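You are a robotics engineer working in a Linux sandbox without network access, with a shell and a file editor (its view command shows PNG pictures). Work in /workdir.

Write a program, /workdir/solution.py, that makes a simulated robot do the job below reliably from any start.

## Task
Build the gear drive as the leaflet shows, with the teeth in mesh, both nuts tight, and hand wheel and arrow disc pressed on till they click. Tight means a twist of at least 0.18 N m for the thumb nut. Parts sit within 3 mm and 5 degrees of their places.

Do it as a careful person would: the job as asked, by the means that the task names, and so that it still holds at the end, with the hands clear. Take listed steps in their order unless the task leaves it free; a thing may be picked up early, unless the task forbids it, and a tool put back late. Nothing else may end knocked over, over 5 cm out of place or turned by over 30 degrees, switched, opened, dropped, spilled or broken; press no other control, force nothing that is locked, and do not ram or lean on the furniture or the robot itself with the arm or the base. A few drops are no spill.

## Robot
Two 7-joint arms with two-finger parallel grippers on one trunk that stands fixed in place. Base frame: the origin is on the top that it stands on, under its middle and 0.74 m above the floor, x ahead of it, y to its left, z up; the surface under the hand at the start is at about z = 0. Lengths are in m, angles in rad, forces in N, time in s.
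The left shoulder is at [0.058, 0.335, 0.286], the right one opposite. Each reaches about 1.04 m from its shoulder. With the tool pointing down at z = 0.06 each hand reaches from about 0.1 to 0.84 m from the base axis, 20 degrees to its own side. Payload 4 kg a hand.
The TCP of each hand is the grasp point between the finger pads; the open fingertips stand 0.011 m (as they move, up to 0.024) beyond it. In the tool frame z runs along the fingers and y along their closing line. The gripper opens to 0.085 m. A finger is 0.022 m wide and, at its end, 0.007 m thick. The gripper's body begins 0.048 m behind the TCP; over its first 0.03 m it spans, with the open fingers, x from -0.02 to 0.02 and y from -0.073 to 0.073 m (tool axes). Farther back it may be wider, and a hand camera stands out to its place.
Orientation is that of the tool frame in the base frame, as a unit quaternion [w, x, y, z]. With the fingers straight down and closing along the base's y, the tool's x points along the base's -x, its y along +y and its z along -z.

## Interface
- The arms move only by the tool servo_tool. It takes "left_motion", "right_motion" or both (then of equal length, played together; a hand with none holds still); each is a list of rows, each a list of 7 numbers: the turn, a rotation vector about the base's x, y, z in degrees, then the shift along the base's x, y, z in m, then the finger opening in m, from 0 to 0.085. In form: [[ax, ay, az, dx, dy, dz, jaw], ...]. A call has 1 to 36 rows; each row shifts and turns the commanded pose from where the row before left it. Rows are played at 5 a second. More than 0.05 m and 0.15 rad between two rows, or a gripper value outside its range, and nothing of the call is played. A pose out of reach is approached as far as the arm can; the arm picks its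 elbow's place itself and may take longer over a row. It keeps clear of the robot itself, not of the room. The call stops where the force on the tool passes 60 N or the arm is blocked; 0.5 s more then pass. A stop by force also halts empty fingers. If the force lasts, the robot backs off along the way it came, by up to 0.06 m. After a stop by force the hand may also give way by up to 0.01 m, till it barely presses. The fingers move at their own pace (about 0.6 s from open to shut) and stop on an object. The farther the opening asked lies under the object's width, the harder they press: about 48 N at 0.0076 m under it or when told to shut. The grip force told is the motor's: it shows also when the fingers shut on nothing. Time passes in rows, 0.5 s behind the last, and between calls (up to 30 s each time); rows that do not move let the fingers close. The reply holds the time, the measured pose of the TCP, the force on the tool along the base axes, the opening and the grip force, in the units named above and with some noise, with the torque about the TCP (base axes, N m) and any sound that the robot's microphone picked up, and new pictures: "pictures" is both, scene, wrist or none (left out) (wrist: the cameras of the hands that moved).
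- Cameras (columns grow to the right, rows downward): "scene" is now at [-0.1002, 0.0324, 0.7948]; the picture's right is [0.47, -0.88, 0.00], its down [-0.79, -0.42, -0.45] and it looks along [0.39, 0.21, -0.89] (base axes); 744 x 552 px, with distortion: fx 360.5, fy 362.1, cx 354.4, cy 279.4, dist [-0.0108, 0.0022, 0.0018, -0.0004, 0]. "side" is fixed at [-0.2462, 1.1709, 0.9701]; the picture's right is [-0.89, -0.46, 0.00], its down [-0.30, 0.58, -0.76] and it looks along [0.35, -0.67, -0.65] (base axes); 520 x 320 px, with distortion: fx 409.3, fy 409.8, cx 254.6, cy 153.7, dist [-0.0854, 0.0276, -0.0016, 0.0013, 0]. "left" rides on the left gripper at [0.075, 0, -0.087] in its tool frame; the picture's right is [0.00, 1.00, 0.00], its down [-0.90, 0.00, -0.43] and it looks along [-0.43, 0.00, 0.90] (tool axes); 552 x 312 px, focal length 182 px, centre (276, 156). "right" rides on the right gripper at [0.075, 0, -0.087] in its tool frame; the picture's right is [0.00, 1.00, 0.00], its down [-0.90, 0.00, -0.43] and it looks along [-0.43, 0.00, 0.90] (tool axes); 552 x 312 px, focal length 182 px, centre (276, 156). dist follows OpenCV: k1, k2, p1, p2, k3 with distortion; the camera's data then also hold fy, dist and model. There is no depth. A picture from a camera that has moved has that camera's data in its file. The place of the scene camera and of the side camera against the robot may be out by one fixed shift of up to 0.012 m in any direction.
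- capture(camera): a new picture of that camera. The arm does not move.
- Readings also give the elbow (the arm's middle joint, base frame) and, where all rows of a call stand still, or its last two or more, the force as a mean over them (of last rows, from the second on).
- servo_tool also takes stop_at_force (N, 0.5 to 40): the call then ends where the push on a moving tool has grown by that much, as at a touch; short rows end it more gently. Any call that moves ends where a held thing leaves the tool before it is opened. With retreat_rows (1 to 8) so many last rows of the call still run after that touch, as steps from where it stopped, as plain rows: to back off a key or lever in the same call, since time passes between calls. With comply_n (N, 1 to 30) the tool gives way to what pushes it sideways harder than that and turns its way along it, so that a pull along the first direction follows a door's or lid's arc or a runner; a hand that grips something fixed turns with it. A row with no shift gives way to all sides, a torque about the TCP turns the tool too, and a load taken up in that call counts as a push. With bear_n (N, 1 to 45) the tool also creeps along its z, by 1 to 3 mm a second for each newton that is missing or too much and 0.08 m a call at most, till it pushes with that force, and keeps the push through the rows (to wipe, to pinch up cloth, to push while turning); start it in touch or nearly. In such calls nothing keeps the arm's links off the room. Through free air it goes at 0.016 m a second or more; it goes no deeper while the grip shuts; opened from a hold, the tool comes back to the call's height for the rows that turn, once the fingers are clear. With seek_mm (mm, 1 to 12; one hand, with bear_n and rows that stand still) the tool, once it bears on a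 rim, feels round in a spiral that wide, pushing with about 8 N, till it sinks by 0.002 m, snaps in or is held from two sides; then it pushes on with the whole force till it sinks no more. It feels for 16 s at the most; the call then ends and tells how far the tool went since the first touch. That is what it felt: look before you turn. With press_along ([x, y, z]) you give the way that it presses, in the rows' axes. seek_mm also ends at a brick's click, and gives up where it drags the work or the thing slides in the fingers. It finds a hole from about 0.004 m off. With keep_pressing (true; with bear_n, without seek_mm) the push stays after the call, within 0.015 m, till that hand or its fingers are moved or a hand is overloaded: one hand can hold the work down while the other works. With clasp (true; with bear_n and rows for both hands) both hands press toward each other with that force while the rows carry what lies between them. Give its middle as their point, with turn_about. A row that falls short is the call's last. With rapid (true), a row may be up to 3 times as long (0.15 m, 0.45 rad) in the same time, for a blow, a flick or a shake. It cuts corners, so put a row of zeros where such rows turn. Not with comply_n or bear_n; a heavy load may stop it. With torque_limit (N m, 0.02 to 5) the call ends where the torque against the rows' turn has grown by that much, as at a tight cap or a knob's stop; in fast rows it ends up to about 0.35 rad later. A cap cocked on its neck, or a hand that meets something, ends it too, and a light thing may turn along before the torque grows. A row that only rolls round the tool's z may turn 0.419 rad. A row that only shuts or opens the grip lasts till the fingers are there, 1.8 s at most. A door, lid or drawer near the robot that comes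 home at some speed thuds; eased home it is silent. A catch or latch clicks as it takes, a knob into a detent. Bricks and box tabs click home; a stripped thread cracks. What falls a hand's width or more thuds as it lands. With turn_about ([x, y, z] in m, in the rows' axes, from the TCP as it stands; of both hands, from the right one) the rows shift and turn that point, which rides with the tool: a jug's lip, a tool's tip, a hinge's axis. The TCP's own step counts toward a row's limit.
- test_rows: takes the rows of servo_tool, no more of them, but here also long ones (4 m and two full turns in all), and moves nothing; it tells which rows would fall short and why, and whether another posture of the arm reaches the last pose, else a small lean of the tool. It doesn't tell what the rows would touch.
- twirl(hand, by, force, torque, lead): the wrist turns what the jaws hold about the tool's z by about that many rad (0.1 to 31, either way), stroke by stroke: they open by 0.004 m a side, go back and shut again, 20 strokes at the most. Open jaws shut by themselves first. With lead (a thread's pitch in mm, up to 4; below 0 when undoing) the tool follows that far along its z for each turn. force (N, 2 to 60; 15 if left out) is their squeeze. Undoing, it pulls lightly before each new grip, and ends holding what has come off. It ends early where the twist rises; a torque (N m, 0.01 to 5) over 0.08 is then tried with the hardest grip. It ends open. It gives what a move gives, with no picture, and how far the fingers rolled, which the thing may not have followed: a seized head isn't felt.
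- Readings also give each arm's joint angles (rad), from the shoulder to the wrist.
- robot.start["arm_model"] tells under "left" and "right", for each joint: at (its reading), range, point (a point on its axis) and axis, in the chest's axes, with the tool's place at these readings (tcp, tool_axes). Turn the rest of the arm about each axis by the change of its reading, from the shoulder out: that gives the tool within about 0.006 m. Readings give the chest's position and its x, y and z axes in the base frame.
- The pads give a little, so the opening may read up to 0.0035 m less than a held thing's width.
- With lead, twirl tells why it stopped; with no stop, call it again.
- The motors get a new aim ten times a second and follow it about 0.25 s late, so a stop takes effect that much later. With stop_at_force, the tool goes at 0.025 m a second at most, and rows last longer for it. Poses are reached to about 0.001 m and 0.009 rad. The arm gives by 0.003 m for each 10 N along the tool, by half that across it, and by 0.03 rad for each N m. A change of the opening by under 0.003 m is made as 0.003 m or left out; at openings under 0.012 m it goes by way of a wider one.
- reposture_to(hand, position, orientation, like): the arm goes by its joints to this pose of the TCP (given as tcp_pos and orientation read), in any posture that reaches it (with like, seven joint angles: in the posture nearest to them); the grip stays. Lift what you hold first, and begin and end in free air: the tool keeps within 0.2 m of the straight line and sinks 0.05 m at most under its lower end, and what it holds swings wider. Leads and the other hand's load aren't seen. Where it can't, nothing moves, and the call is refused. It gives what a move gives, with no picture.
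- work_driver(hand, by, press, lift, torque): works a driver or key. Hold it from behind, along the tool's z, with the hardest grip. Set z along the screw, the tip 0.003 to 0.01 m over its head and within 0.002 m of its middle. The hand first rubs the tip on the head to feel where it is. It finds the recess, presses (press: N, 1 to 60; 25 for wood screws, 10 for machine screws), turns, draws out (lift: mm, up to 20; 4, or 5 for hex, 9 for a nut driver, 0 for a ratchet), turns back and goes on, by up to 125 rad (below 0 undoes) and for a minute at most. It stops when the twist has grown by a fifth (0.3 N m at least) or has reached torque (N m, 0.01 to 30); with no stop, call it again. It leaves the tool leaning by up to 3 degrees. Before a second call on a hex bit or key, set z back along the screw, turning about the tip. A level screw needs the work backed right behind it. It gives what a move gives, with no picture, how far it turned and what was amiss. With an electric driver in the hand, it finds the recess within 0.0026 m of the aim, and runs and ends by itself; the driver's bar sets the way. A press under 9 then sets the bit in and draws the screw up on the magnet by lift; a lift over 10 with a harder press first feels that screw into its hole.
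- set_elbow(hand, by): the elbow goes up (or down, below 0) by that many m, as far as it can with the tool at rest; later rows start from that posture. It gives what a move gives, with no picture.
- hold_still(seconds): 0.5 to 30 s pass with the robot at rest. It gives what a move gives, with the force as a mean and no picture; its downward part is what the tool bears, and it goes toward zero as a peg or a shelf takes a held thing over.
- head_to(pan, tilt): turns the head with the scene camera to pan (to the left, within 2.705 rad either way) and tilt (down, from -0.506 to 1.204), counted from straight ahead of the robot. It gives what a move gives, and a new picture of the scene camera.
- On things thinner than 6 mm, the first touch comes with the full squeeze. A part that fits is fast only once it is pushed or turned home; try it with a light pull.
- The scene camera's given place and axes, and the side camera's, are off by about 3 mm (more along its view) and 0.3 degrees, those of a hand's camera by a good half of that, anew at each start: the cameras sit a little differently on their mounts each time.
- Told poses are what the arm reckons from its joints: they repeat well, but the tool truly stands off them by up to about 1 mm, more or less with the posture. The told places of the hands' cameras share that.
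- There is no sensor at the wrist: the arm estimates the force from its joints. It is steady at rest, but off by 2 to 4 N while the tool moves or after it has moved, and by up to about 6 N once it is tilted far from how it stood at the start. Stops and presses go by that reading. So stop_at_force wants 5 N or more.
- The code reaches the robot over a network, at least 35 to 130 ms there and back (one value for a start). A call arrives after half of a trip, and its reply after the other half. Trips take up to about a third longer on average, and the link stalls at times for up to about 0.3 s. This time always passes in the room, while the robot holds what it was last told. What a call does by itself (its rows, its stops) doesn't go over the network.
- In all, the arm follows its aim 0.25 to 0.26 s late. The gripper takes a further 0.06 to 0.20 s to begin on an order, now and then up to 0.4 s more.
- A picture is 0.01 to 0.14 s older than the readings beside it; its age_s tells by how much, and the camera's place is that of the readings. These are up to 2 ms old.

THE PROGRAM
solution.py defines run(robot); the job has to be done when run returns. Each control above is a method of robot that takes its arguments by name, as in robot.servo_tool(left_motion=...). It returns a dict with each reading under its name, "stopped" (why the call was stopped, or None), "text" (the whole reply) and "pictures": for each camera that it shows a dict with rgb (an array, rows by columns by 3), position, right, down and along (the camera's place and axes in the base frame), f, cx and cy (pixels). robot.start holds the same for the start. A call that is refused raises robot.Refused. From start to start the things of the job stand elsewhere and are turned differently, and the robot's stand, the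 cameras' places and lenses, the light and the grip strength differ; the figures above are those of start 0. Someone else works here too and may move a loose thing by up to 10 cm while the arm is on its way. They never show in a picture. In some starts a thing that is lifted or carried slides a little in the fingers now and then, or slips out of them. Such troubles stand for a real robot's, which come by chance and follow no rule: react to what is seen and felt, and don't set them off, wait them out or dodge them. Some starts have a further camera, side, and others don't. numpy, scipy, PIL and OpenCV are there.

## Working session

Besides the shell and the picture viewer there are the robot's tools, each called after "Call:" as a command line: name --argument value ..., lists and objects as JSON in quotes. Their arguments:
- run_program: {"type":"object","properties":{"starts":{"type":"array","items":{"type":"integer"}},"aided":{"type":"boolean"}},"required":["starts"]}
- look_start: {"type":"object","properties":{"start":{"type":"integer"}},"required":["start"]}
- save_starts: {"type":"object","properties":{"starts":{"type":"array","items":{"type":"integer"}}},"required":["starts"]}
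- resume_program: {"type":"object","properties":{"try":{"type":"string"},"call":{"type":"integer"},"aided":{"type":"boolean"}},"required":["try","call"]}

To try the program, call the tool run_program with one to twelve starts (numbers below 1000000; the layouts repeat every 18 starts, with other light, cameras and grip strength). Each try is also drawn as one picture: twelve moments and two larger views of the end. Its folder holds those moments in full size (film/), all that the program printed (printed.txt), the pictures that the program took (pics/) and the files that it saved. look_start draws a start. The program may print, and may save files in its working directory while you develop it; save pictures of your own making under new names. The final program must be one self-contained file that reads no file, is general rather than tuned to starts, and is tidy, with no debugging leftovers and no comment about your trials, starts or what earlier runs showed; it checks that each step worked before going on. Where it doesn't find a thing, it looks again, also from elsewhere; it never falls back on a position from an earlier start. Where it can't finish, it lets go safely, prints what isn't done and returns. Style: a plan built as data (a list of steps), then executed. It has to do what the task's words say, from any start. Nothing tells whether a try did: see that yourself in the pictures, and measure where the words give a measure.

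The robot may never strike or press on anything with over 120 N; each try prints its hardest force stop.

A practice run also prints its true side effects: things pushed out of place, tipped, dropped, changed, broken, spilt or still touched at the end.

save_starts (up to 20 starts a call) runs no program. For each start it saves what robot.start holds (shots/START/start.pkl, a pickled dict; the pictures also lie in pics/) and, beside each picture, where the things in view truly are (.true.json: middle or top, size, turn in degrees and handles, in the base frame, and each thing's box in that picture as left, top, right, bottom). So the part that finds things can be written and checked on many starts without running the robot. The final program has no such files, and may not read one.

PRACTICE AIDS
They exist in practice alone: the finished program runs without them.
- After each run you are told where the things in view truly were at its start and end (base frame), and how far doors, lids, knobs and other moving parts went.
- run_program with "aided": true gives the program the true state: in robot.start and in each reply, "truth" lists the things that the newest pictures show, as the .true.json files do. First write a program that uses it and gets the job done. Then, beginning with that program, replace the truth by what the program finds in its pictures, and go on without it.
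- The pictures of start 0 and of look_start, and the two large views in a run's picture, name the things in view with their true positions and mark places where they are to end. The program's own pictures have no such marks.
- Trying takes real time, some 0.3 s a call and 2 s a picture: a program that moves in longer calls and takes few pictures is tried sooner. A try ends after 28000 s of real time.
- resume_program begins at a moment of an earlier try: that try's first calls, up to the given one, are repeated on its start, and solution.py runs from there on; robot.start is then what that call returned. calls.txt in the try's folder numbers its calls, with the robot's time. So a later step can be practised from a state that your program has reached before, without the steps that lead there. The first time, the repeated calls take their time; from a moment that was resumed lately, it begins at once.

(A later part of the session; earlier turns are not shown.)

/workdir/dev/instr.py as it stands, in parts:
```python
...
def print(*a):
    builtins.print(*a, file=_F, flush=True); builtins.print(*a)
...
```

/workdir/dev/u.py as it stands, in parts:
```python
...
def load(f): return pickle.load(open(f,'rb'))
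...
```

View /workdir/tmp/ends2.png

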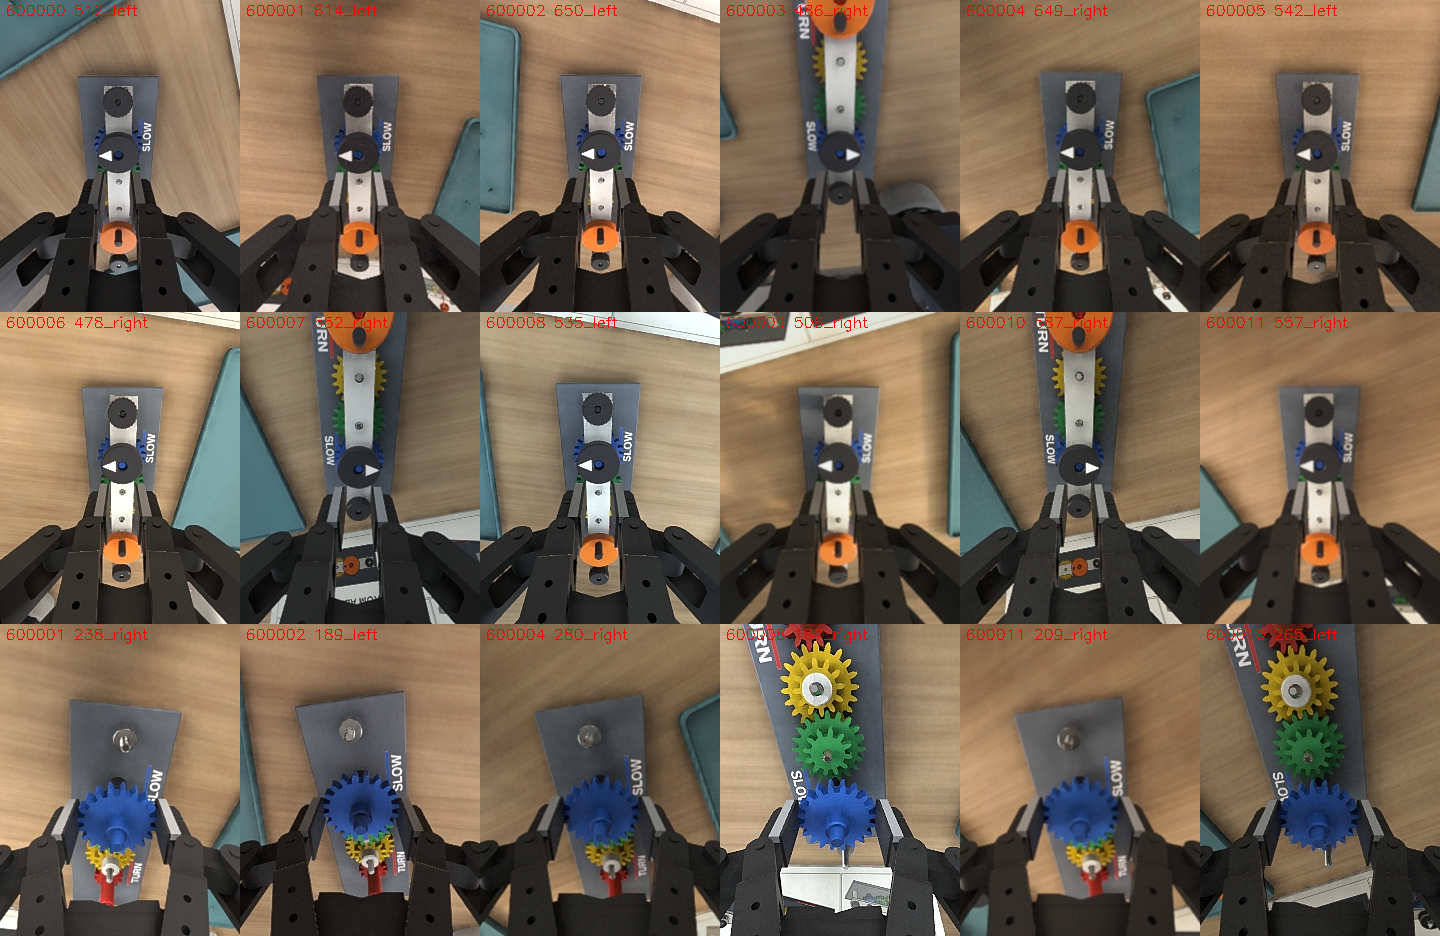

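Call:
run_program --starts '[600012,600013,600014,600015,600016,600017,600018,600019,600020,600021,600022,600023]'

```text
start 600012: the program ran to its end; ended at 1170 s after 698 calls; force stops 0; side effects: none; picture: runs/048_start600012/film.png
truly, at the start (base frame, m): gear drive bed middle [0.303, 0.323, 0.031], turned -154.0 degrees; red pinion middle [0.415, 0.58, 0.03], turned -90.0 degrees; yellow double gear middle [0.33, 0.5, 0.015], turned -90.0 degrees; green double gear middle [0.325, 0.582, 0.015], turned -90.0 degrees; blue gear middle [0.415, 0.502, 0.02], turned -90.0 degrees; short spacer middle [0.154, 0.49, 0.005], turned 146.0 degrees; short spacer middle [0.138, 0.541, 0.005], turned 74.0 degrees; tall spacer middle [0.22, 0.602, 0.015], turned 107.0 degrees; bridge bar middle [0.345, -0.046, 0.016], turned 0.0 degrees; thumb nut middle [0.125, -0.029, 0.008], turned -85.0 degrees; thumb nut middle [0.116, 0.079, 0.008], turned -99.0 degrees; orange hand wheel middle [0.453, 0.075, 0.02], turned -157.0 degrees; black arrow disc middle [0.35, 0.022, 0.011], turned 0.0 degrees; gear drive leaflet middle [0.593, 0.352, 0.133], turned -87.0 degrees; fittings tray middle [0.345, 0.01, 0.007], turned -90.0 degrees; gear tray middle [0.33, 0.54, 0.006], turned -90.0 degrees
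truly, at the end (base frame, m): gear drive bed middle [0.302, 0.325, 0.031], turned -154.0 degrees; red pinion middle [0.357, 0.351, 0.037], turned -93.0 degrees; yellow double gear middle [0.32, 0.334, 0.022], turned -100.0 degrees; green double gear middle [0.285, 0.316, 0.032], turned -113.0 degrees; blue gear middle [0.249, 0.299, 0.047], turned 89.0 degrees; short spacer middle [0.285, 0.316, 0.017], turned 101.0 degrees; short spacer middle [0.32, 0.334, 0.036], turned 114.0 degrees; tall spacer middle [0.249, 0.299, 0.022], turned 114.0 degrees; bridge bar middle [0.303, 0.325, 0.046], turned 26.0 degrees; thumb nut middle [0.401, 0.373, 0.056], turned 177.0 degrees; thumb nut middle [0.204, 0.276, 0.056], turned 0.0 degrees; orange hand wheel middle [0.357, 0.351, 0.067], turned -154.0 degrees; black arrow disc middle [0.249, 0.299, 0.058], turned -154.0 degrees; teal t-shirt middle [0.292, 0.838, 0.044], its own corners (two of the hem, then the upper outer ends) [[0.198, 0.83, 0.003], [0.302, 0.856, 0.002], [0.211, 0.709, 0.012], [0.223, 0.897, 0.001]], the middle of its top edge [0.402, 0.806, 0.005], 12% lying open; gear tray middle [0.33, 0.54, 0.006], turned -90.0 degrees
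mount the blue gear at +60 mm: the blue gear does not go down
mount the bridge bar at +0 mm: the bed has moved
mount the thumb nut at +110 mm: the bed has moved
The gear drive is built.

start 600013: the program ran to its end; ended at 790 s after 439 calls; force stops 0; side effects: none; picture: runs/048_start600013/film.png
truly, at the start (base frame, m): gear drive bed middle [0.253, -0.028, 0.031], turned -91.0 degrees; red pinion middle [0.415, 0.28, 0.03], turned -90.0 degrees; yellow double gear middle [0.33, 0.2, 0.015], turned -90.0 degrees; green double gear middle [0.325, 0.282, 0.015], turned -90.0 degrees; blue gear middle [0.415, 0.202, 0.02], turned -90.0 degrees; short spacer middle [0.141, 0.163, 0.005], turned -114.0 degrees; short spacer middle [0.052, 0.199, 0.005], turned -53.0 degrees; tall spacer middle [0.159, 0.215, 0.01], turned 15.0 degrees; bridge bar middle [0.345, -0.346, 0.016], turned 0.0 degrees; thumb nut middle [0.136, -0.23, 0.008], turned 148.0 degrees; thumb nut middle [0.152, -0.319, 0.008], turned -85.0 degrees; orange hand wheel middle [0.449, -0.227, 0.02], turned -51.0 degrees; black arrow disc middle [0.345, -0.252, 0.011], turned 29.0 degrees; gear tray middle [0.33, 0.24, 0.006], turned -90.0 degrees; gear drive leaflet middle [0.6, -0.028, 0.133], turned -91.0 degrees; fittings tray middle [0.345, -0.29, 0.007], turned -90.0 degrees
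truly, at the end (base frame, m): gear drive bed middle [0.253, -0.027, 0.031], turned -91.0 degrees; red pinion middle [0.254, 0.034, 0.037], turned -96.0 degrees; yellow double gear middle [0.253, -0.007, 0.022], turned -91.0 degrees; green double gear middle [0.252, -0.046, 0.032], turned -91.0 degrees; blue gear middle [0.252, -0.087, 0.047], turned -145.0 degrees; short spacer middle [0.253, -0.007, 0.036], turned -53.0 degrees; tall spacer middle [0.252, -0.087, 0.022], turned 128.0 degrees; bridge bar middle [0.252, -0.027, 0.046], turned 89.0 degrees; thumb nut middle [0.254, 0.083, 0.056], turned 99.0 degrees; thumb nut middle [0.251, -0.137, 0.056], turned -50.0 degrees; orange hand wheel middle [0.254, 0.034, 0.067], turned -92.0 degrees; black arrow disc middle [0.252, -0.087, 0.058], turned -90.0 degrees; teal t-shirt middle [0.292, 0.538, 0.044], its own corners (two of the hem, then the upper outer ends) [[0.198, 0.53, 0.003], [0.302, 0.556, 0.002], [0.211, 0.409, 0.012], [0.223, 0.597, 0.001]], the middle of its top edge [0.402, 0.506, 0.005], 12% lying open
mount the tall spacer at +60 mm: the tall spacer is not where it was
The gear drive is built.

start 600014: the program ran to its end; ended at 1096 s after 608 calls; force stops 0; side effects: none; picture: runs/048_start600014/film.png
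truly, at the start (base frame, m): gear drive bed middle [0.28, 0.299, 0.031], turned -2.0 degrees; red pinion middle [0.415, 0.58, 0.03], turned -90.0 degrees; yellow double gear middle [0.33, 0.5, 0.015], turned -90.0 degrees; green double gear middle [0.325, 0.582, 0.015], turned -90.0 degrees; blue gear middle [0.415, 0.502, 0.02], turned -90.0 degrees; short spacer middle [0.194, 0.482, 0.005], turned 177.0 degrees; short spacer middle [0.176, 0.552, 0.005], turned -79.0 degrees; tall spacer middle [0.081, 0.496, 0.01], turned -170.0 degrees; bridge bar middle [0.345, -0.046, 0.016], turned 0.0 degrees; thumb nut middle [0.109, 0.054, 0.008], turned 137.0 degrees; thumb nut middle [0.248, 0.091, 0.014], turned 163.0 degrees; orange hand wheel middle [0.437, 0.059, 0.02], turned -49.0 degrees; black arrow disc middle [0.333, 0.045, 0.011], turned -90.0 degrees; teal t-shirt middle [0.292, 0.838, 0.044], its own corners (two of the hem, then the upper outer ends) [[0.198, 0.83, 0.003], [0.302, 0.856, 0.002], [0.211, 0.709, 0.012], [0.223, 0.897, 0.001]], the middle of its top edge [0.402, 0.806, 0.005], 12% lying open; fittings tray middle [0.345, 0.01, 0.007], turned -90.0 degrees; gear tray middle [0.33, 0.54, 0.006], turned -90.0 degrees
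truly, at the end (base frame, m): gear drive bed middle [0.28, 0.299, 0.031], turned -2.0 degrees; red pinion middle [0.22, 0.301, 0.037], turned 166.0 degrees; yellow double gear middle [0.26, 0.3, 0.022], turned -157.0 degrees; green double gear middle [0.3, 0.298, 0.032], turned -143.0 degrees; blue gear middle [0.34, 0.297, 0.047], turned -61.0 degrees; short spacer middle [0.26, 0.3, 0.036], turned 175.0 degrees; short spacer middle [0.3, 0.298, 0.017], turned -62.0 degrees; tall spacer middle [0.34, 0.297, 0.022], turned 152.0 degrees; bridge bar middle [0.279, 0.299, 0.046], turned -2.0 degrees; thumb nut middle [0.39, 0.296, 0.056], turned -64.0 degrees; thumb nut middle [0.17, 0.302, 0.056], turned -122.0 degrees; orange hand wheel middle [0.22, 0.301, 0.067], turned -3.0 degrees; black arrow disc middle [0.34, 0.297, 0.058], turned -1.0 degrees; teal t-shirt middle [0.292, 0.838, 0.044], its own corners (two of the hem, then the upper outer ends) [[0.198, 0.83, 0.003], [0.302, 0.856, 0.002], [0.211, 0.709, 0.012], [0.223, 0.897, 0.001]], the middle of its top edge [0.402, 0.806, 0.005], 12% lying open; gear tray middle [0.329, 0.539, 0.006], turned -90.0 degrees
The gear drive is built.

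start 600015: the program ran to its end; ended at 841 s after 488 calls; force stops 0; side effects: none; picture: runs/048_start600015/film.png
truly, at the start (base frame, m): gear drive bed middle [0.247, 0.044, 0.031], turned -171.0 degrees; red pinion middle [0.415, 0.28, 0.03], turned -90.0 degrees; yellow double gear middle [0.33, 0.2, 0.015], turned -90.0 degrees; green double gear middle [0.325, 0.282, 0.015], turned -90.0 degrees; blue gear middle [0.415, 0.202, 0.02], turned -90.0 degrees; short spacer middle [0.158, 0.168, 0.005], turned 147.0 degrees; short spacer middle [0.235, 0.211, 0.01], turned 39.0 degrees; tall spacer middle [0.127, 0.238, 0.01], turned -151.0 degrees; bridge bar middle [0.345, -0.346, 0.016], turned 0.0 degrees; thumb nut middle [0.09, -0.208, 0.008], turned 119.0 degrees; thumb nut middle [0.194, -0.204, 0.01], turned 78.0 degrees; orange hand wheel middle [0.417, -0.275, 0.02], turned 69.0 degrees; black arrow disc middle [0.32, -0.221, 0.011], turned -113.0 degrees; fittings tray middle [0.345, -0.29, 0.007], turned -90.0 degrees; gear drive leaflet middle [0.59, 0.046, 0.133], turned -91.0 degrees; gear tray middle [0.33, 0.24, 0.006], turned -90.0 degrees
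truly, at the end (base frame, m): gear drive bed middle [0.246, 0.045, 0.031], turned -171.0 degrees; red pinion middle [0.306, 0.055, 0.037], turned -74.0 degrees; yellow double gear middle [0.266, 0.048, 0.022], turned -31.0 degrees; green double gear middle [0.227, 0.042, 0.032], turned -2.0 degrees; blue gear middle [0.187, 0.036, 0.047], turned -38.0 degrees; short spacer middle [0.266, 0.048, 0.036], turned 156.0 degrees; short spacer middle [0.227, 0.042, 0.017], turned 66.0 degrees; tall spacer middle [0.187, 0.036, 0.022], turned -35.0 degrees; bridge bar middle [0.246, 0.046, 0.046], turned 9.0 degrees; thumb nut middle [0.355, 0.062, 0.056], turned -180.0 degrees; thumb nut middle [0.138, 0.028, 0.056], turned 142.0 degrees; orange hand wheel middle [0.306, 0.055, 0.067], turned -170.0 degrees; black arrow disc middle [0.187, 0.036, 0.058], turned -171.0 degrees; teal t-shirt middle [0.292, 0.538, 0.044], its own corners (two of the hem, then the upper outer ends) [[0.198, 0.53, 0.003], [0.302, 0.556, 0.002], [0.211, 0.409, 0.012], [0.223, 0.597, 0.001]], the middle of its top edge [0.402, 0.506, 0.005], 12% lying open
The gear drive is built.

start 600016: the program ran to its end; ended at 886 s after 504 calls; force stops 0; side effects: none; picture: runs/048_start600016/film.png
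truly, at the start (base frame, m): gear drive bed middle [0.284, 0.111, 0.031], turned -38.0 degrees; red pinion middle [0.415, 0.38, 0.03], turned -90.0 degrees; yellow double gear middle [0.33, 0.3, 0.015], turned -90.0 degrees; green double gear middle [0.325, 0.382, 0.015], turned -90.0 degrees; blue gear middle [0.415, 0.302, 0.02], turned -90.0 degrees; short spacer middle [0.195, 0.354, 0.005], turned 65.0 degrees; short spacer middle [0.245, 0.34, 0.01], turned -90.0 degrees; tall spacer middle [0.174, 0.271, 0.01], turned 36.0 degrees; bridge bar middle [0.345, -0.246, 0.016], turned 0.0 degrees; thumb nut middle [0.163, -0.119, 0.008], turned -116.0 degrees; thumb nut middle [0.223, -0.179, 0.013], turned 31.0 degrees; orange hand wheel middle [0.385, -0.156, 0.02], turned -46.0 degrees; black arrow disc middle [0.304, -0.189, 0.011], turned -169.0 degrees; gear drive leaflet middle [0.598, 0.075, 0.133], turned -90.0 degrees; fittings tray middle [0.345, -0.19, 0.007], turned -90.0 degrees; teal t-shirt middle [0.292, 0.638, 0.044], its own corners (two of the hem, then the upper outer ends) [[0.198, 0.63, 0.003], [0.302, 0.656, 0.002], [0.211, 0.509, 0.012], [0.223, 0.697, 0.001]], the middle of its top edge [0.402, 0.606, 0.005], 12% lying open
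truly, at the end (base frame, m): gear drive bed middle [0.283, 0.112, 0.031], turned -38.0 degrees; red pinion middle [0.235, 0.149, 0.037], turned 164.0 degrees; yellow double gear middle [0.267, 0.124, 0.022], turned -70.0 degrees; green double gear middle [0.299, 0.1, 0.032], turned 162.0 degrees; blue gear middle [0.331, 0.075, 0.047], turned -86.0 degrees; short spacer middle [0.299, 0.1, 0.017], turned 27.0 degrees; short spacer middle [0.267, 0.124, 0.036], turned -164.0 degrees; tall spacer middle [0.33, 0.075, 0.022], turned 33.0 degrees; bridge bar middle [0.283, 0.112, 0.046], turned -38.0 degrees; thumb nut middle [0.37, 0.044, 0.056], turned 119.0 degrees; thumb nut middle [0.196, 0.179, 0.056], turned -21.0 degrees; orange hand wheel middle [0.235, 0.149, 0.067], turned -37.0 degrees; black arrow disc middle [0.331, 0.075, 0.058], turned -38.0 degrees; teal t-shirt middle [0.292, 0.638, 0.044], its own corners (two of the hem, then the upper outer ends) [[0.198, 0.63, 0.003], [0.302, 0.656, 0.002], [0.211, 0.509, 0.012], [0.223, 0.697, 0.001]], the middle of its top edge [0.402, 0.606, 0.005], 12% lying open
mount the tall spacer at +60 mm: the tall spacer is not where it was
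mount the hand wheel at -60 mm: the hand wheel did not sit right and was put on again
The gear drive is built.

start 600017: the program ran to its end; ended at 806 s after 450 calls; force stops 0; side effects: none; picture: runs/048_start600017/film.png
truly, at the start (base frame, m): gear drive bed middle [0.264, 0.044, 0.031], turned -170.0 degrees; red pinion middle [0.415, 0.28, 0.03], turned -90.0 degrees; yellow double gear middle [0.33, 0.2, 0.015], turned -90.0 degrees; green double gear middle [0.325, 0.282, 0.015], turned -90.0 degrees; blue gear middle [0.415, 0.202, 0.02], turned -90.0 degrees; short spacer middle [0.196, 0.204, 0.005], turned -15.0 degrees; short spacer middle [0.113, 0.222, 0.005], turned -145.0 degrees; tall spacer middle [0.159, 0.193, 0.01], turned -89.0 degrees; bridge bar middle [0.345, -0.346, 0.016], turned 0.0 degrees; thumb nut middle [0.229, -0.222, 0.013], turned -54.0 degrees; thumb nut middle [0.143, -0.338, 0.008], turned -99.0 degrees; orange hand wheel middle [0.443, -0.224, 0.02], turned -60.0 degrees; black arrow disc middle [0.299, -0.22, 0.011], turned -41.0 degrees; gear drive leaflet middle [0.602, -0.055, 0.133], turned -91.0 degrees; gear tray middle [0.33, 0.24, 0.006], turned -90.0 degrees; fittings tray middle [0.345, -0.29, 0.007], turned -90.0 degrees
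truly, at the end (base frame, m): gear drive bed middle [0.264, 0.046, 0.031], turned -170.0 degrees; red pinion middle [0.323, 0.056, 0.037], turned -92.0 degrees; yellow double gear middle [0.283, 0.049, 0.022], turned -127.0 degrees; green double gear middle [0.244, 0.042, 0.032], turned -141.0 degrees; blue gear middle [0.204, 0.035, 0.047], turned -114.0 degrees; short spacer middle [0.283, 0.05, 0.036], turned -4.0 degrees; short spacer middle [0.244, 0.042, 0.017], turned 153.0 degrees; tall spacer middle [0.204, 0.035, 0.022], turned -96.0 degrees; bridge bar middle [0.263, 0.046, 0.046], turned 10.0 degrees; thumb nut middle [0.155, 0.026, 0.056], turned -24.0 degrees; thumb nut middle [0.372, 0.065, 0.056], turned -124.0 degrees; orange hand wheel middle [0.323, 0.056, 0.067], turned -169.0 degrees; black arrow disc middle [0.204, 0.035, 0.058], turned -169.0 degrees; teal t-shirt middle [0.292, 0.538, 0.044], its own corners (two of the hem, then the upper outer ends) [[0.198, 0.53, 0.003], [0.302, 0.556, 0.002], [0.211, 0.409, 0.012], [0.223, 0.597, 0.001]], the middle of its top edge [0.402, 0.506, 0.005], 12% lying open
mount the arrow disc at +60 mm: the left arm was stopped on its way (stopped in row 14 (left hand): the held thing left the tool; the commanded pose is now the measured one)
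The gear drive is built.

start 600018: the program ran to its end; ended at 813 s after 476 calls; force stops 0; side effects: none; picture: runs/048_start600018/film.png
truly, at the start (base frame, m): gear drive bed middle [0.365, 0.247, 0.031], turned 18.0 degrees; red pinion middle [0.633, 0.4, 0.03], turned -135.0 degrees; yellow double gear middle [0.516, 0.403, 0.015], turned -135.0 degrees; green double gear middle [0.571, 0.465, 0.015], turned -135.0 degrees; blue gear middle [0.578, 0.344, 0.02], turned -135.0 degrees; short spacer middle [0.425, 0.552, 0.005], turned -176.0 degrees; short spacer middle [0.368, 0.53, 0.005], turned 176.0 degrees; tall spacer middle [0.46, 0.501, 0.015], turned -163.0 degrees; bridge bar middle [0.138, 0.007, 0.016], turned -45.0 degrees; thumb nut middle [0.092, 0.256, 0.008], turned -35.0 degrees; thumb nut middle [0.14, 0.179, 0.013], turned 23.0 degrees; orange hand wheel middle [0.263, -0.007, 0.02], turned 50.0 degrees; black arrow disc middle [0.203, 0.051, 0.011], turned 9.0 degrees; gear drive leaflet middle [0.548, 0.047, 0.133], turned -136.0 degrees; gear tray middle [0.544, 0.431, 0.006], turned -135.0 degrees; fittings tray middle [0.178, 0.046, 0.007], turned -135.0 degrees
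truly, at the end (base frame, m): gear drive bed middle [0.364, 0.248, 0.031], turned 18.0 degrees; red pinion middle [0.307, 0.229, 0.037], turned -130.0 degrees; yellow double gear middle [0.346, 0.241, 0.022], turned -143.0 degrees; green double gear middle [0.384, 0.254, 0.032], turned -136.0 degrees; blue gear middle [0.421, 0.267, 0.047], turned 147.0 degrees; short spacer middle [0.383, 0.254, 0.017], turned 94.0 degrees; short spacer middle [0.346, 0.242, 0.036], turned 176.0 degrees; tall spacer middle [0.421, 0.267, 0.022], turned -162.0 degrees; bridge bar middle [0.364, 0.247, 0.046], turned 18.0 degrees; thumb nut middle [0.26, 0.213, 0.056], turned 17.0 degrees; thumb nut middle [0.469, 0.283, 0.056], turned 95.0 degrees; orange hand wheel middle [0.307, 0.229, 0.067], turned 18.0 degrees; black arrow disc middle [0.421, 0.267, 0.058], turned 18.0 degrees
The gear drive is built.

start 600019: the program ran to its end; ended at 806 s after 473 calls; force stops 0; side effects: none; picture: runs/048_start600019/film.png
truly, at the start (base frame, m): gear drive bed middle [0.253, 0.032, 0.031], turned -174.0 degrees; red pinion middle [0.365, 0.28, 0.03], turned -90.0 degrees; yellow double gear middle [0.28, 0.2, 0.015], turned -90.0 degrees; green double gear middle [0.275, 0.282, 0.015], turned -90.0 degrees; blue gear middle [0.365, 0.202, 0.02], turned -90.0 degrees; short spacer middle [0.142, 0.276, 0.005], turned -31.0 degrees; short spacer middle [0.028, 0.203, 0.005], turned -151.0 degrees; tall spacer middle [0.181, 0.215, 0.015], turned 31.0 degrees; bridge bar middle [0.295, -0.346, 0.016], turned 0.0 degrees; thumb nut middle [0.055, -0.22, 0.008], turned 81.0 degrees; thumb nut middle [0.185, -0.261, 0.013], turned 93.0 degrees;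 orange hand wheel middle [0.39, -0.275, 0.02], turned 113.0 degrees; black arrow disc middle [0.301, -0.286, 0.011], turned -54.0 degrees; gear drive leaflet middle [0.529, 0.03, 0.133], turned -90.0 degrees; fittings tray middle [0.295, -0.29, 0.007], turned -90.0 degrees; gear tray middle [0.28, 0.24, 0.006], turned -90.0 degrees
truly, at the end (base frame, m): gear drive bed middle [0.253, 0.033, 0.031], turned -174.0 degrees; red pinion middle [0.313, 0.04, 0.037], turned -84.0 degrees; yellow double gear middle [0.273, 0.036, 0.022], turned -30.0 degrees; green double gear middle [0.234, 0.031, 0.032], turned -152.0 degrees; blue gear middle [0.193, 0.027, 0.047], turned -43.0 degrees; tall spacer middle [0.193, 0.027, 0.022], turned 20.0 degrees; bridge bar middle [0.253, 0.034, 0.046], turned 6.0 degrees; thumb nut middle [0.362, 0.045, 0.056], turned 17.0 degrees; thumb nut middle [0.144, 0.022, 0.056], turned 62.0 degrees; orange hand wheel middle [0.313, 0.04, 0.067], turned -174.0 degrees; black arrow disc middle [0.193, 0.027, 0.058], turned -175.0 degrees; teal t-shirt middle [0.242, 0.538, 0.044], its own corners (two of the hem, then the upper outer ends) [[0.148, 0.53, 0.003], [0.252, 0.556, 0.002], [0.161, 0.409, 0.012], [0.173, 0.597, 0.001]], the middle of its top edge [0.352, 0.506, 0.005], 12% lying open
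mount the tall spacer at +60 mm: the tall spacer is not where it was
The gear drive is built.

start 600020: the program ran to its end; ended at 957 s after 518 calls; force stops 0; side effects: none; picture: runs/048_start600020/film.png
truly, at the start (base frame, m): gear drive bed middle [0.385, 0.304, 0.031], turned -32.0 degrees; red pinion middle [0.633, 0.4, 0.03], turned -135.0 degrees; yellow double gear middle [0.516, 0.403, 0.015], turned -135.0 degrees; green double gear middle [0.571, 0.465, 0.015], turned -135.0 degrees; blue gear middle [0.578, 0.344, 0.02], turned -135.0 degrees; short spacer middle [0.433, 0.456, 0.01], turned 178.0 degrees; short spacer middle [0.416, 0.624, 0.005], turned -91.0 degrees; tall spacer middle [0.384, 0.498, 0.01], turned -146.0 degrees; bridge bar middle [0.134, 0.021, 0.016], turned -44.0 degrees; thumb nut middle [0.12, 0.108, 0.013], turned 31.0 degrees; thumb nut middle [0.09, 0.149, 0.013], turned 127.0 degrees; orange hand wheel middle [0.223, 0.018, 0.02], turned -149.0 degrees; black arrow disc middle [0.202, 0.112, 0.011], turned 91.0 degrees; gear drive leaflet middle [0.498, 0.001, 0.133], turned -136.0 degrees; gear tray middle [0.544, 0.431, 0.006], turned -135.0 degrees; fittings tray middle [0.173, 0.061, 0.007], turned -134.0 degrees
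truly, at the end (base frame, m): gear drive bed middle [0.384, 0.305, 0.031], turned -32.0 degrees; red pinion middle [0.333, 0.336, 0.037], turned -128.0 degrees; yellow double gear middle [0.367, 0.315, 0.022], turned -172.0 degrees; green double gear middle [0.401, 0.294, 0.032], turned 161.0 degrees; blue gear middle [0.435, 0.273, 0.047], turned -93.0 degrees; short spacer middle [0.401, 0.294, 0.017], turned 128.0 degrees; short spacer middle [0.367, 0.315, 0.036], turned -87.0 degrees; tall spacer middle [0.435, 0.273, 0.022], turned -141.0 degrees; bridge bar middle [0.384, 0.304, 0.046], turned -32.0 degrees; thumb nut middle [0.478, 0.247, 0.056], turned -21.0 degrees; thumb nut middle [0.29, 0.362, 0.056], turned 108.0 degrees; orange hand wheel middle [0.333, 0.336, 0.067], turned -32.0 degrees; black arrow disc middle [0.435, 0.273, 0.058], turned -30.0 degrees
mount the thumb nut at -110 mm: the thumb nut is not where it was
The gear drive is built.

start 600021: the program ran to its end; ended at 847 s after 471 calls; force stops 0; side effects: none; picture: runs/048_start600021/film.png
truly, at the start (base frame, m): gear drive bed middle [0.196, 0.069, 0.031], turned 171.0 degrees; red pinion middle [0.365, 0.33, 0.03], turned -90.0 degrees; yellow double gear middle [0.28, 0.25, 0.015], turned -90.0 degrees; green double gear middle [0.275, 0.332, 0.015], turned -90.0 degrees; blue gear middle [0.365, 0.252, 0.02], turned -90.0 degrees; short spacer middle [0.18, 0.262, 0.01], turned -73.0 degrees; short spacer middle [0.01, 0.252, 0.005], turned -113.0 degrees; tall spacer middle [0.112, 0.213, 0.01], turned -132.0 degrees; bridge bar middle [0.295, -0.296, 0.016], turned 0.0 degrees; thumb nut middle [0.045, -0.18, 0.008], turned 156.0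 degrees; thumb nut middle [0.176, -0.253, 0.013], turned -70.0 degrees; orange hand wheel middle [0.385, -0.219, 0.02], turned 31.0 degrees; black arrow disc middle [0.283, -0.205, 0.011], turned -90.0 degrees; gear drive leaflet middle [0.553, 0.029, 0.133], turned -89.0 degrees; gear tray middle [0.28, 0.29, 0.006], turned -90.0 degrees; teal t-shirt middle [0.242, 0.588, 0.044], its own corners (two of the hem, then the upper outer ends) [[0.148, 0.58, 0.003], [0.252, 0.606, 0.002], [0.161, 0.459, 0.012], [0.173, 0.647, 0.001]], the middle of its top edge [0.352, 0.556, 0.005], 12% lying open
truly, at the end (base frame, m): gear drive bed middle [0.196, 0.07, 0.031], turned 171.0 degrees; red pinion middle [0.255, 0.061, 0.037], turned -172.0 degrees; yellow double gear middle [0.216, 0.067, 0.022], turned -19.0 degrees; green double gear middle [0.176, 0.073, 0.032], turned -164.0 degrees; blue gear middle [0.136, 0.079, 0.047], turned -60.0 degrees; short spacer middle [0.216, 0.067, 0.036], turned -64.0 degrees; tall spacer middle [0.136, 0.079, 0.022], turned -177.0 degrees; bridge bar middle [0.196, 0.07, 0.046], turned -8.0 degrees; thumb nut middle [0.304, 0.053, 0.056], turned 134.0 degrees; thumb nut middle [0.087, 0.086, 0.056], turned -76.0 degrees; orange hand wheel middle [0.255, 0.061, 0.067], turned 172.0 degrees; black arrow disc middle [0.136, 0.079, 0.058], turned 173.0 degrees; teal t-shirt middle [0.242, 0.588, 0.044], its own corners (two of the hem, then the upper outer ends) [[0.148, 0.58, 0.003], [0.252, 0.606, 0.002], [0.161, 0.459, 0.012], [0.173, 0.647, 0.001]], the middle of its top edge [0.352, 0.556, 0.005], 12% lying open
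mount the short spacer at +20 mm: the short spacer is not where it was
mount the short spacer at +20 mm: the left arm was stopped on its way (stopped in row 10 (left hand): the held thing left the tool; the commanded pose is now the measured one)
The gear drive is built.

start 600022: the program ran to its end; ended at 786 s after 452 calls; force stops 0; side effects: none; picture: runs/048_start600022/film.png
truly, at the start (base frame, m): gear drive bed middle [0.283, 0.049, 0.031], turned 159.0 degrees; red pinion middle [0.415, 0.28, 0.03], turned -90.0 degrees; yellow double gear middle [0.33, 0.2, 0.015], turned -90.0 degrees; green double gear middle [0.325, 0.282, 0.015], turned -90.0 degrees; blue gear middle [0.415, 0.202, 0.02], turned -90.0 degrees; short spacer middle [0.154, 0.296, 0.005], turned 41.0 degrees; short spacer middle [0.195, 0.318, 0.005], turned 48.0 degrees; tall spacer middle [0.106, 0.234, 0.01], turned 170.0 degrees; bridge bar middle [0.345, -0.346, 0.016], turned 0.0 degrees; thumb nut middle [0.162, -0.277, 0.008], turned -1.0 degrees; thumb nut middle [0.22, -0.276, 0.013], turned -84.0 degrees; orange hand wheel middle [0.444, -0.288, 0.02], turned 18.0 degrees; black arrow disc middle [0.35, -0.277, 0.011], turned 14.0 degrees; gear drive leaflet middle [0.595, -0.02, 0.133], turned -90.0 degrees; gear tray middle [0.33, 0.24, 0.006], turned -90.0 degrees; fittings tray middle [0.345, -0.29, 0.007], turned -90.0 degrees
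truly, at the end (base frame, m): gear drive bed middle [0.282, 0.049, 0.031], turned 160.0 degrees; red pinion middle [0.339, 0.028, 0.037], turned -111.0 degrees; yellow double gear middle [0.3, 0.042, 0.022], turned -56.0 degrees; green double gear middle [0.263, 0.056, 0.032], turned -35.0 degrees; blue gear middle [0.226, 0.07, 0.047], turned -83.0 degrees; short spacer middle [0.3, 0.042, 0.036], turned 75.0 degrees; tall spacer middle [0.225, 0.07, 0.022], turned -102.0 degrees; bridge bar middle [0.282, 0.049, 0.046], turned -21.0 degrees; thumb nut middle [0.385, 0.011, 0.056], turned 69.0 degrees; thumb nut middle [0.179, 0.088, 0.056], turned -119.0 degrees; orange hand wheel middle [0.339, 0.028, 0.067], turned 160.0 degrees; black arrow disc middle [0.226, 0.07, 0.058], turned 160.0 degrees; teal t-shirt middle [0.292, 0.538, 0.044], its own corners (two of the hem, then the upper outer ends) [[0.198, 0.53, 0.003], [0.302, 0.556, 0.002], [0.211, 0.409, 0.012], [0.223, 0.597, 0.001]], the middle of its top edge [0.402, 0.506, 0.005], 12% lying open
The gear drive is built.

start 600023: the program ran to its end; ended at 767 s after 430 calls; force stops 0; side effects: none; picture: runs/048_start600023/film.png
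truly, at the start (base frame, m): gear drive bed middle [0.271, 0.047, 0.031], turned 0.0 degrees; red pinion middle [0.415, 0.38, 0.03], turned -90.0 degrees; yellow double gear middle [0.33, 0.3, 0.015], turned -90.0 degrees; green double gear middle [0.325, 0.382, 0.015], turned -90.0 degrees; blue gear middle [0.415, 0.302, 0.02], turned -90.0 degrees; short spacer middle [0.232, 0.316, 0.01], turned -9.0 degrees; short spacer middle [0.172, 0.38, 0.005], turned -118.0 degrees; tall spacer middle [0.111, 0.271, 0.01], turned -83.0 degrees; bridge bar middle [0.345, -0.246, 0.016], turned 0.0 degrees; thumb nut middle [0.131, -0.152, 0.008], turned -109.0 degrees; thumb nut middle [0.085, -0.207, 0.008], turned -52.0 degrees; orange hand wheel middle [0.425, -0.155, 0.02], turned -90.0 degrees; black arrow disc middle [0.302, -0.151, 0.011], turned -82.0 degrees; gear tray middle [0.33, 0.34, 0.006], turned -90.0 degrees; gear drive leaflet middle [0.595, 0.08, 0.133], turned -90.0 degrees; fittings tray middle [0.345, -0.19, 0.007], turned -90.0 degrees
truly, at the end (base frame, m): gear drive bed middle [0.27, 0.048, 0.031], turned -1.0 degrees; red pinion middle [0.21, 0.048, 0.037], turned -175.0 degrees; yellow double gear middle [0.25, 0.048, 0.022], turned -56.0 degrees; green double gear middle [0.29, 0.048, 0.032], turned -166.0 degrees; blue gear middle [0.33, 0.047, 0.047], turned -64.0 degrees; short spacer middle [0.291, 0.048, 0.017], turned -50.0 degrees; bridge bar middle [0.27, 0.048, 0.046], turned -1.0 degrees; thumb nut middle [0.16, 0.049, 0.056], turned -125.0 degrees; thumb nut middle [0.38, 0.047, 0.056], turned -32.0 degrees; orange hand wheel middle [0.21, 0.048, 0.067], turned -1.0 degrees; black arrow disc middle [0.33, 0.047, 0.058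], turned 0.0 degrees; teal t-shirt middle [0.292, 0.638, 0.044], its own corners (two of the hem, then the upper outer ends) [[0.198, 0.63, 0.003], [0.302, 0.656, 0.002], [0.211, 0.509, 0.012], [0.223, 0.697, 0.001]], the middle of its top edge [0.402, 0.606, 0.005], 12% lying open
The gear drive is built.
```

```bash
cd /workdir && python tmp/chk2.py 048 "{600012:(.302,.325,-154),600013:(.253,-.027,-91),600014:(.28,.299,-2),600015:(.246,.045,-171),600016:(.283,.112,-38),600017:(.264,.046,-170),600018:(.364,.248,18),600019:(.253,.033,-174),600020:(.384,.305,-32),600021:(.196,.07,171),600022:(.282,.049,160),600023:(.27,.048,-1)}" "[600012,600013,600019,600021,600022,600023]"; python - <<'E'
import json,glob,numpy as np
for f in sorted(glob.glob('/workdir/runs/048_start600012/pics/*.json')):
    if 'true' in f: continue
    n=int(f.split('/')[-1][:3])
    if 180<n<400:
        d=json.load(open(f)); print(f.split('/')[-1][:-5], np.round(d['position'],3), np.round(d['along'],2), end=' | ')
E
```

```text
6
181_left [0.335 0.561 0.093] [ 0.53 -0.38 -0.76] | 187_left [0.331 0.356 0.144] [-0.53 -0.38 -0.76] | 199_left [0.321 0.366 0.144] [-0.46 -0.45 -0.76] | 210_left [0.321 0.366 0.144] [-0.47 -0.45 -0.76] | 222_left [0.322 0.366 0.145] [-0.47 -0.45 -0.76] | 234_left [0.321 0.366 0.145] [-0.46 -0.45 -0.76] | 245_left [0.325 0.362 0.144] [-0.49 -0.41 -0.76] | 256_left [0.323 0.366 0.145] [-0.47 -0.44 -0.77] | 265_left [0.331 0.358 0.144] [-0.53 -0.38 -0.76] | 276_left [0.319 0.365 0.145] [-0.46 -0.45 -0.77] | 289_left [0.431 0.234 0.124] [-0.52 -0.38 -0.76] | 299_right [0.283 0.363 0.221] [ 0.19 -0.39 -0.9 ] | 302_right [0.359 0.358 0.22 ] [ 0.06 -0.43 -0.9 ] | 305_right [0.218 0.365 0.208] [ 0.19 -0.39 -0.9 ] | 309_right [0.285 0.23  0.208] [-0.19  0.38 -0.9 ] | 312_right [0.396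 0.276 0.204] [-0.31  0.64 -0.7 ] | 315_right [0.353 0.167 0.225] [-0.13  0.41 -0.9 ] | 319_right [0.388 0.058 0.176] [-0.22  0.68 -0.7 ] | 323_right [0.373 0.103 0.143] [-0.13  0.41 -0.9 ] | 326_right [0.372 0.103 0.109] [-0.13  0.41 -0.9 ] | 333_right [0.188 0.255 0.164] [ 0.35  0.25 -0.9 ] | 338_right [0.188 0.255 0.223] [ 0.35  0.25 -0.9 ] | 343_right [ 0.348 -0.058  0.238] [-0.    0.43 -0.9 ] | 348_right [ 0.272 -0.045  0.159] [ 0.43 -0.   -0.9 ] | 353_right [ 0.27  -0.046  0.159] [ 0.43 -0.   -0.9 ] | 356_right [ 0.27  -0.046  0.125] [ 0.43  0.   -0.9 ] | 361_right [0.236 0.291 0.182] [ 0.39  0.19 -0.9 ] | 366_right [0.25  0.175 0.147] [ 0.43  0.   -0.9 ] | 373_right [0.286 0.362 0.221] [ 0.19 -0.38 -0.9 ] | 376_right [0.359 0.357 0.22 ] [ 0.06 -0.42 -0.9 ] | 379_right [0.218 0.365 0.207] [ 0.19 -0.38 -0.9 ] | 382_right [0.285 0.23  0.207] [-0.19  0.39 -0.9 ] | 385_right [0.396 0.276 0.205] [-0.31  0.64 -0.7 ] | 388_right [0.325 0.167 0.225] [-0.    0.43 -0.9 ] | 394_right [0.25  0.176 0.147] [ 0.43  0.   -0.9 ] | 397_right [0.25  0.176 0.111] [ 0.43  0.   -0.9 ] | 
```

View /workdir/tmp/ends2.png

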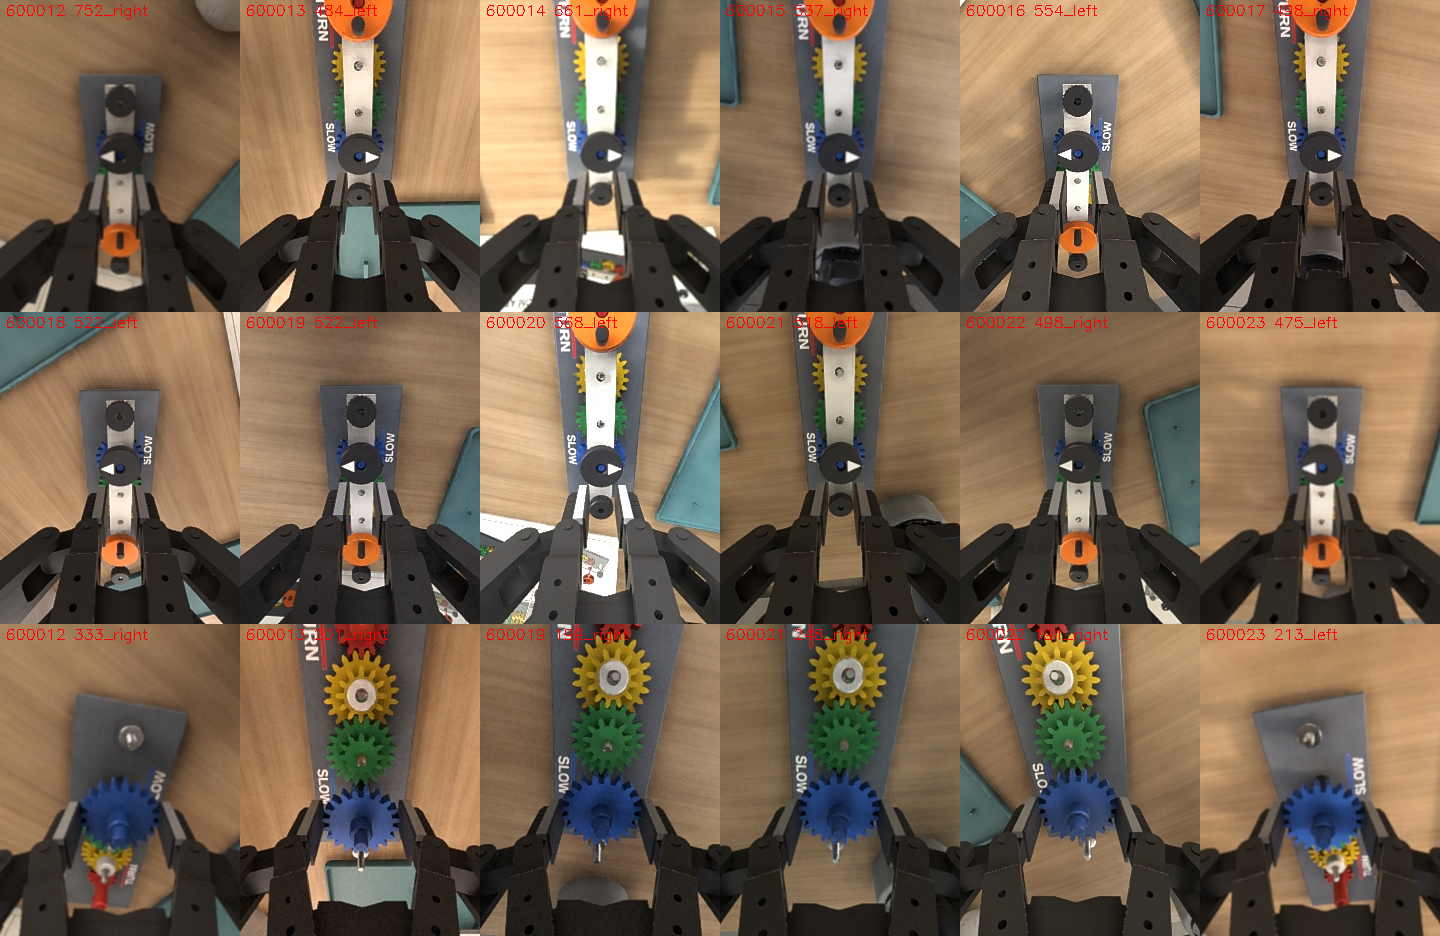

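```bash
cd /workdir && python - <<'E'
import cv2,numpy as np,glob
fs=[f'runs/048_start600012/pics/{n}.png' for n in ('181_left','187_left','199_left','245_left','276_left','333_right','361_right','385_right')]
t=[]
for f in fs:
    im=cv2.imread(f)[60:300,156:396]; im=cv2.resize(np.uint8(255*(im/255)**0.7),None,fx=1.6,fy=1.6,interpolation=cv2.INTER_CUBIC); cv2.putText(im,f.split('/')[-1],(5,15),0,0.5,(0,0,255),1); t.append(im)
cv2.imwrite('tmp/v.png',np.vstack([np.hstack(t[:4]),np.hstack(t[4:])]))
E
sed -n 165,200p runs/048_start600012/calls.txt | tr '\n' ';'
```

```text
165 272.4 s servo_tool;166 273.6 s servo_tool;167 274.8 s servo_tool;168 274.9 s capture;169 276.3 s servo_tool;170 278.5 s servo_tool;171 279.7 s servo_tool;172 280.5 s servo_tool;173 281.7 s servo_tool;174 282.5 s servo_tool;175 283.7 s servo_tool;176 284.8 s servo_tool;177 286.1 s servo_tool;178 287.1 s servo_tool;179 287.2 s capture;180 288.3 s servo_tool;181 290.3 s servo_tool;182 291.5 s servo_tool;183 292.3 s servo_tool;184 293.5 s servo_tool;185 294.4 s servo_tool;186 295.5 s servo_tool;187 296.5 s servo_tool;188 297.6 s servo_tool;189 298.6 s servo_tool;190 298.8 s capture;191 300.1 s servo_tool;192 302.2 s servo_tool;193 303.4 s servo_tool;194 304.2 s servo_tool;195 305.4 s servo_tool;196 306.3 s servo_tool;197 307.5 s servo_tool;198 308.5 s servo_tool;199 309.7 s servo_tool;200 310.7 s servo_tool;
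```

View /workdir/tmp/v.png

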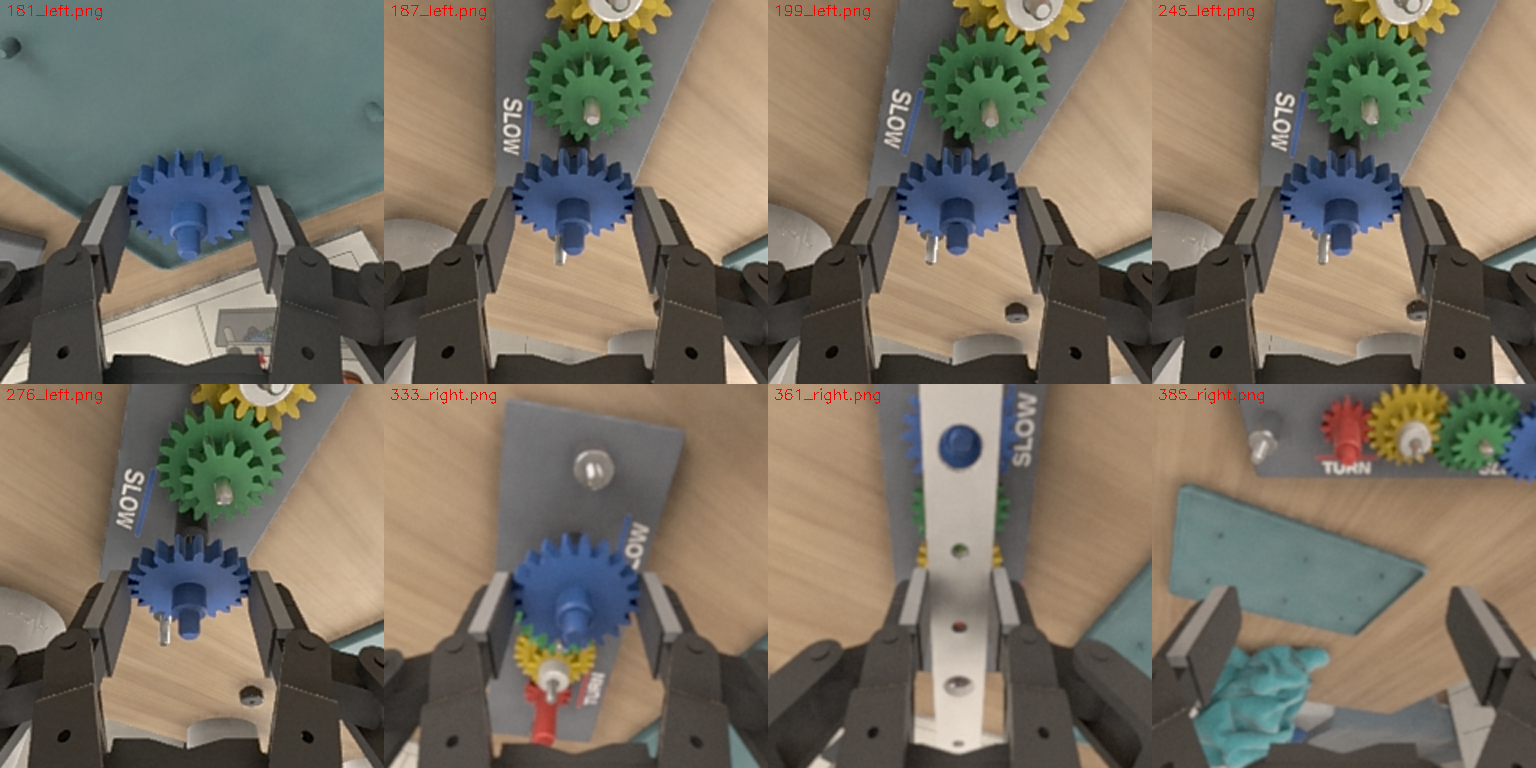

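```bash
cd /workdir && cmp solution.py runs/048_start600023/solution.py && cmp solution.py runs/047_start600000/solution.py && echo same; grep -c "held thing left" runs/04[78]_start6000*/printed.txt | grep -v ":0"; grep -l "The gear drive is built" runs/04[78]_start6000*/printed.txt | wc -l
```

```text
same
runs/047_start600001/printed.txt:2
runs/047_start600004/printed.txt:1
runs/047_start600010/printed.txt:2
runs/048_start600017/printed.txt:1
runs/048_start600021/printed.txt:1
24
```

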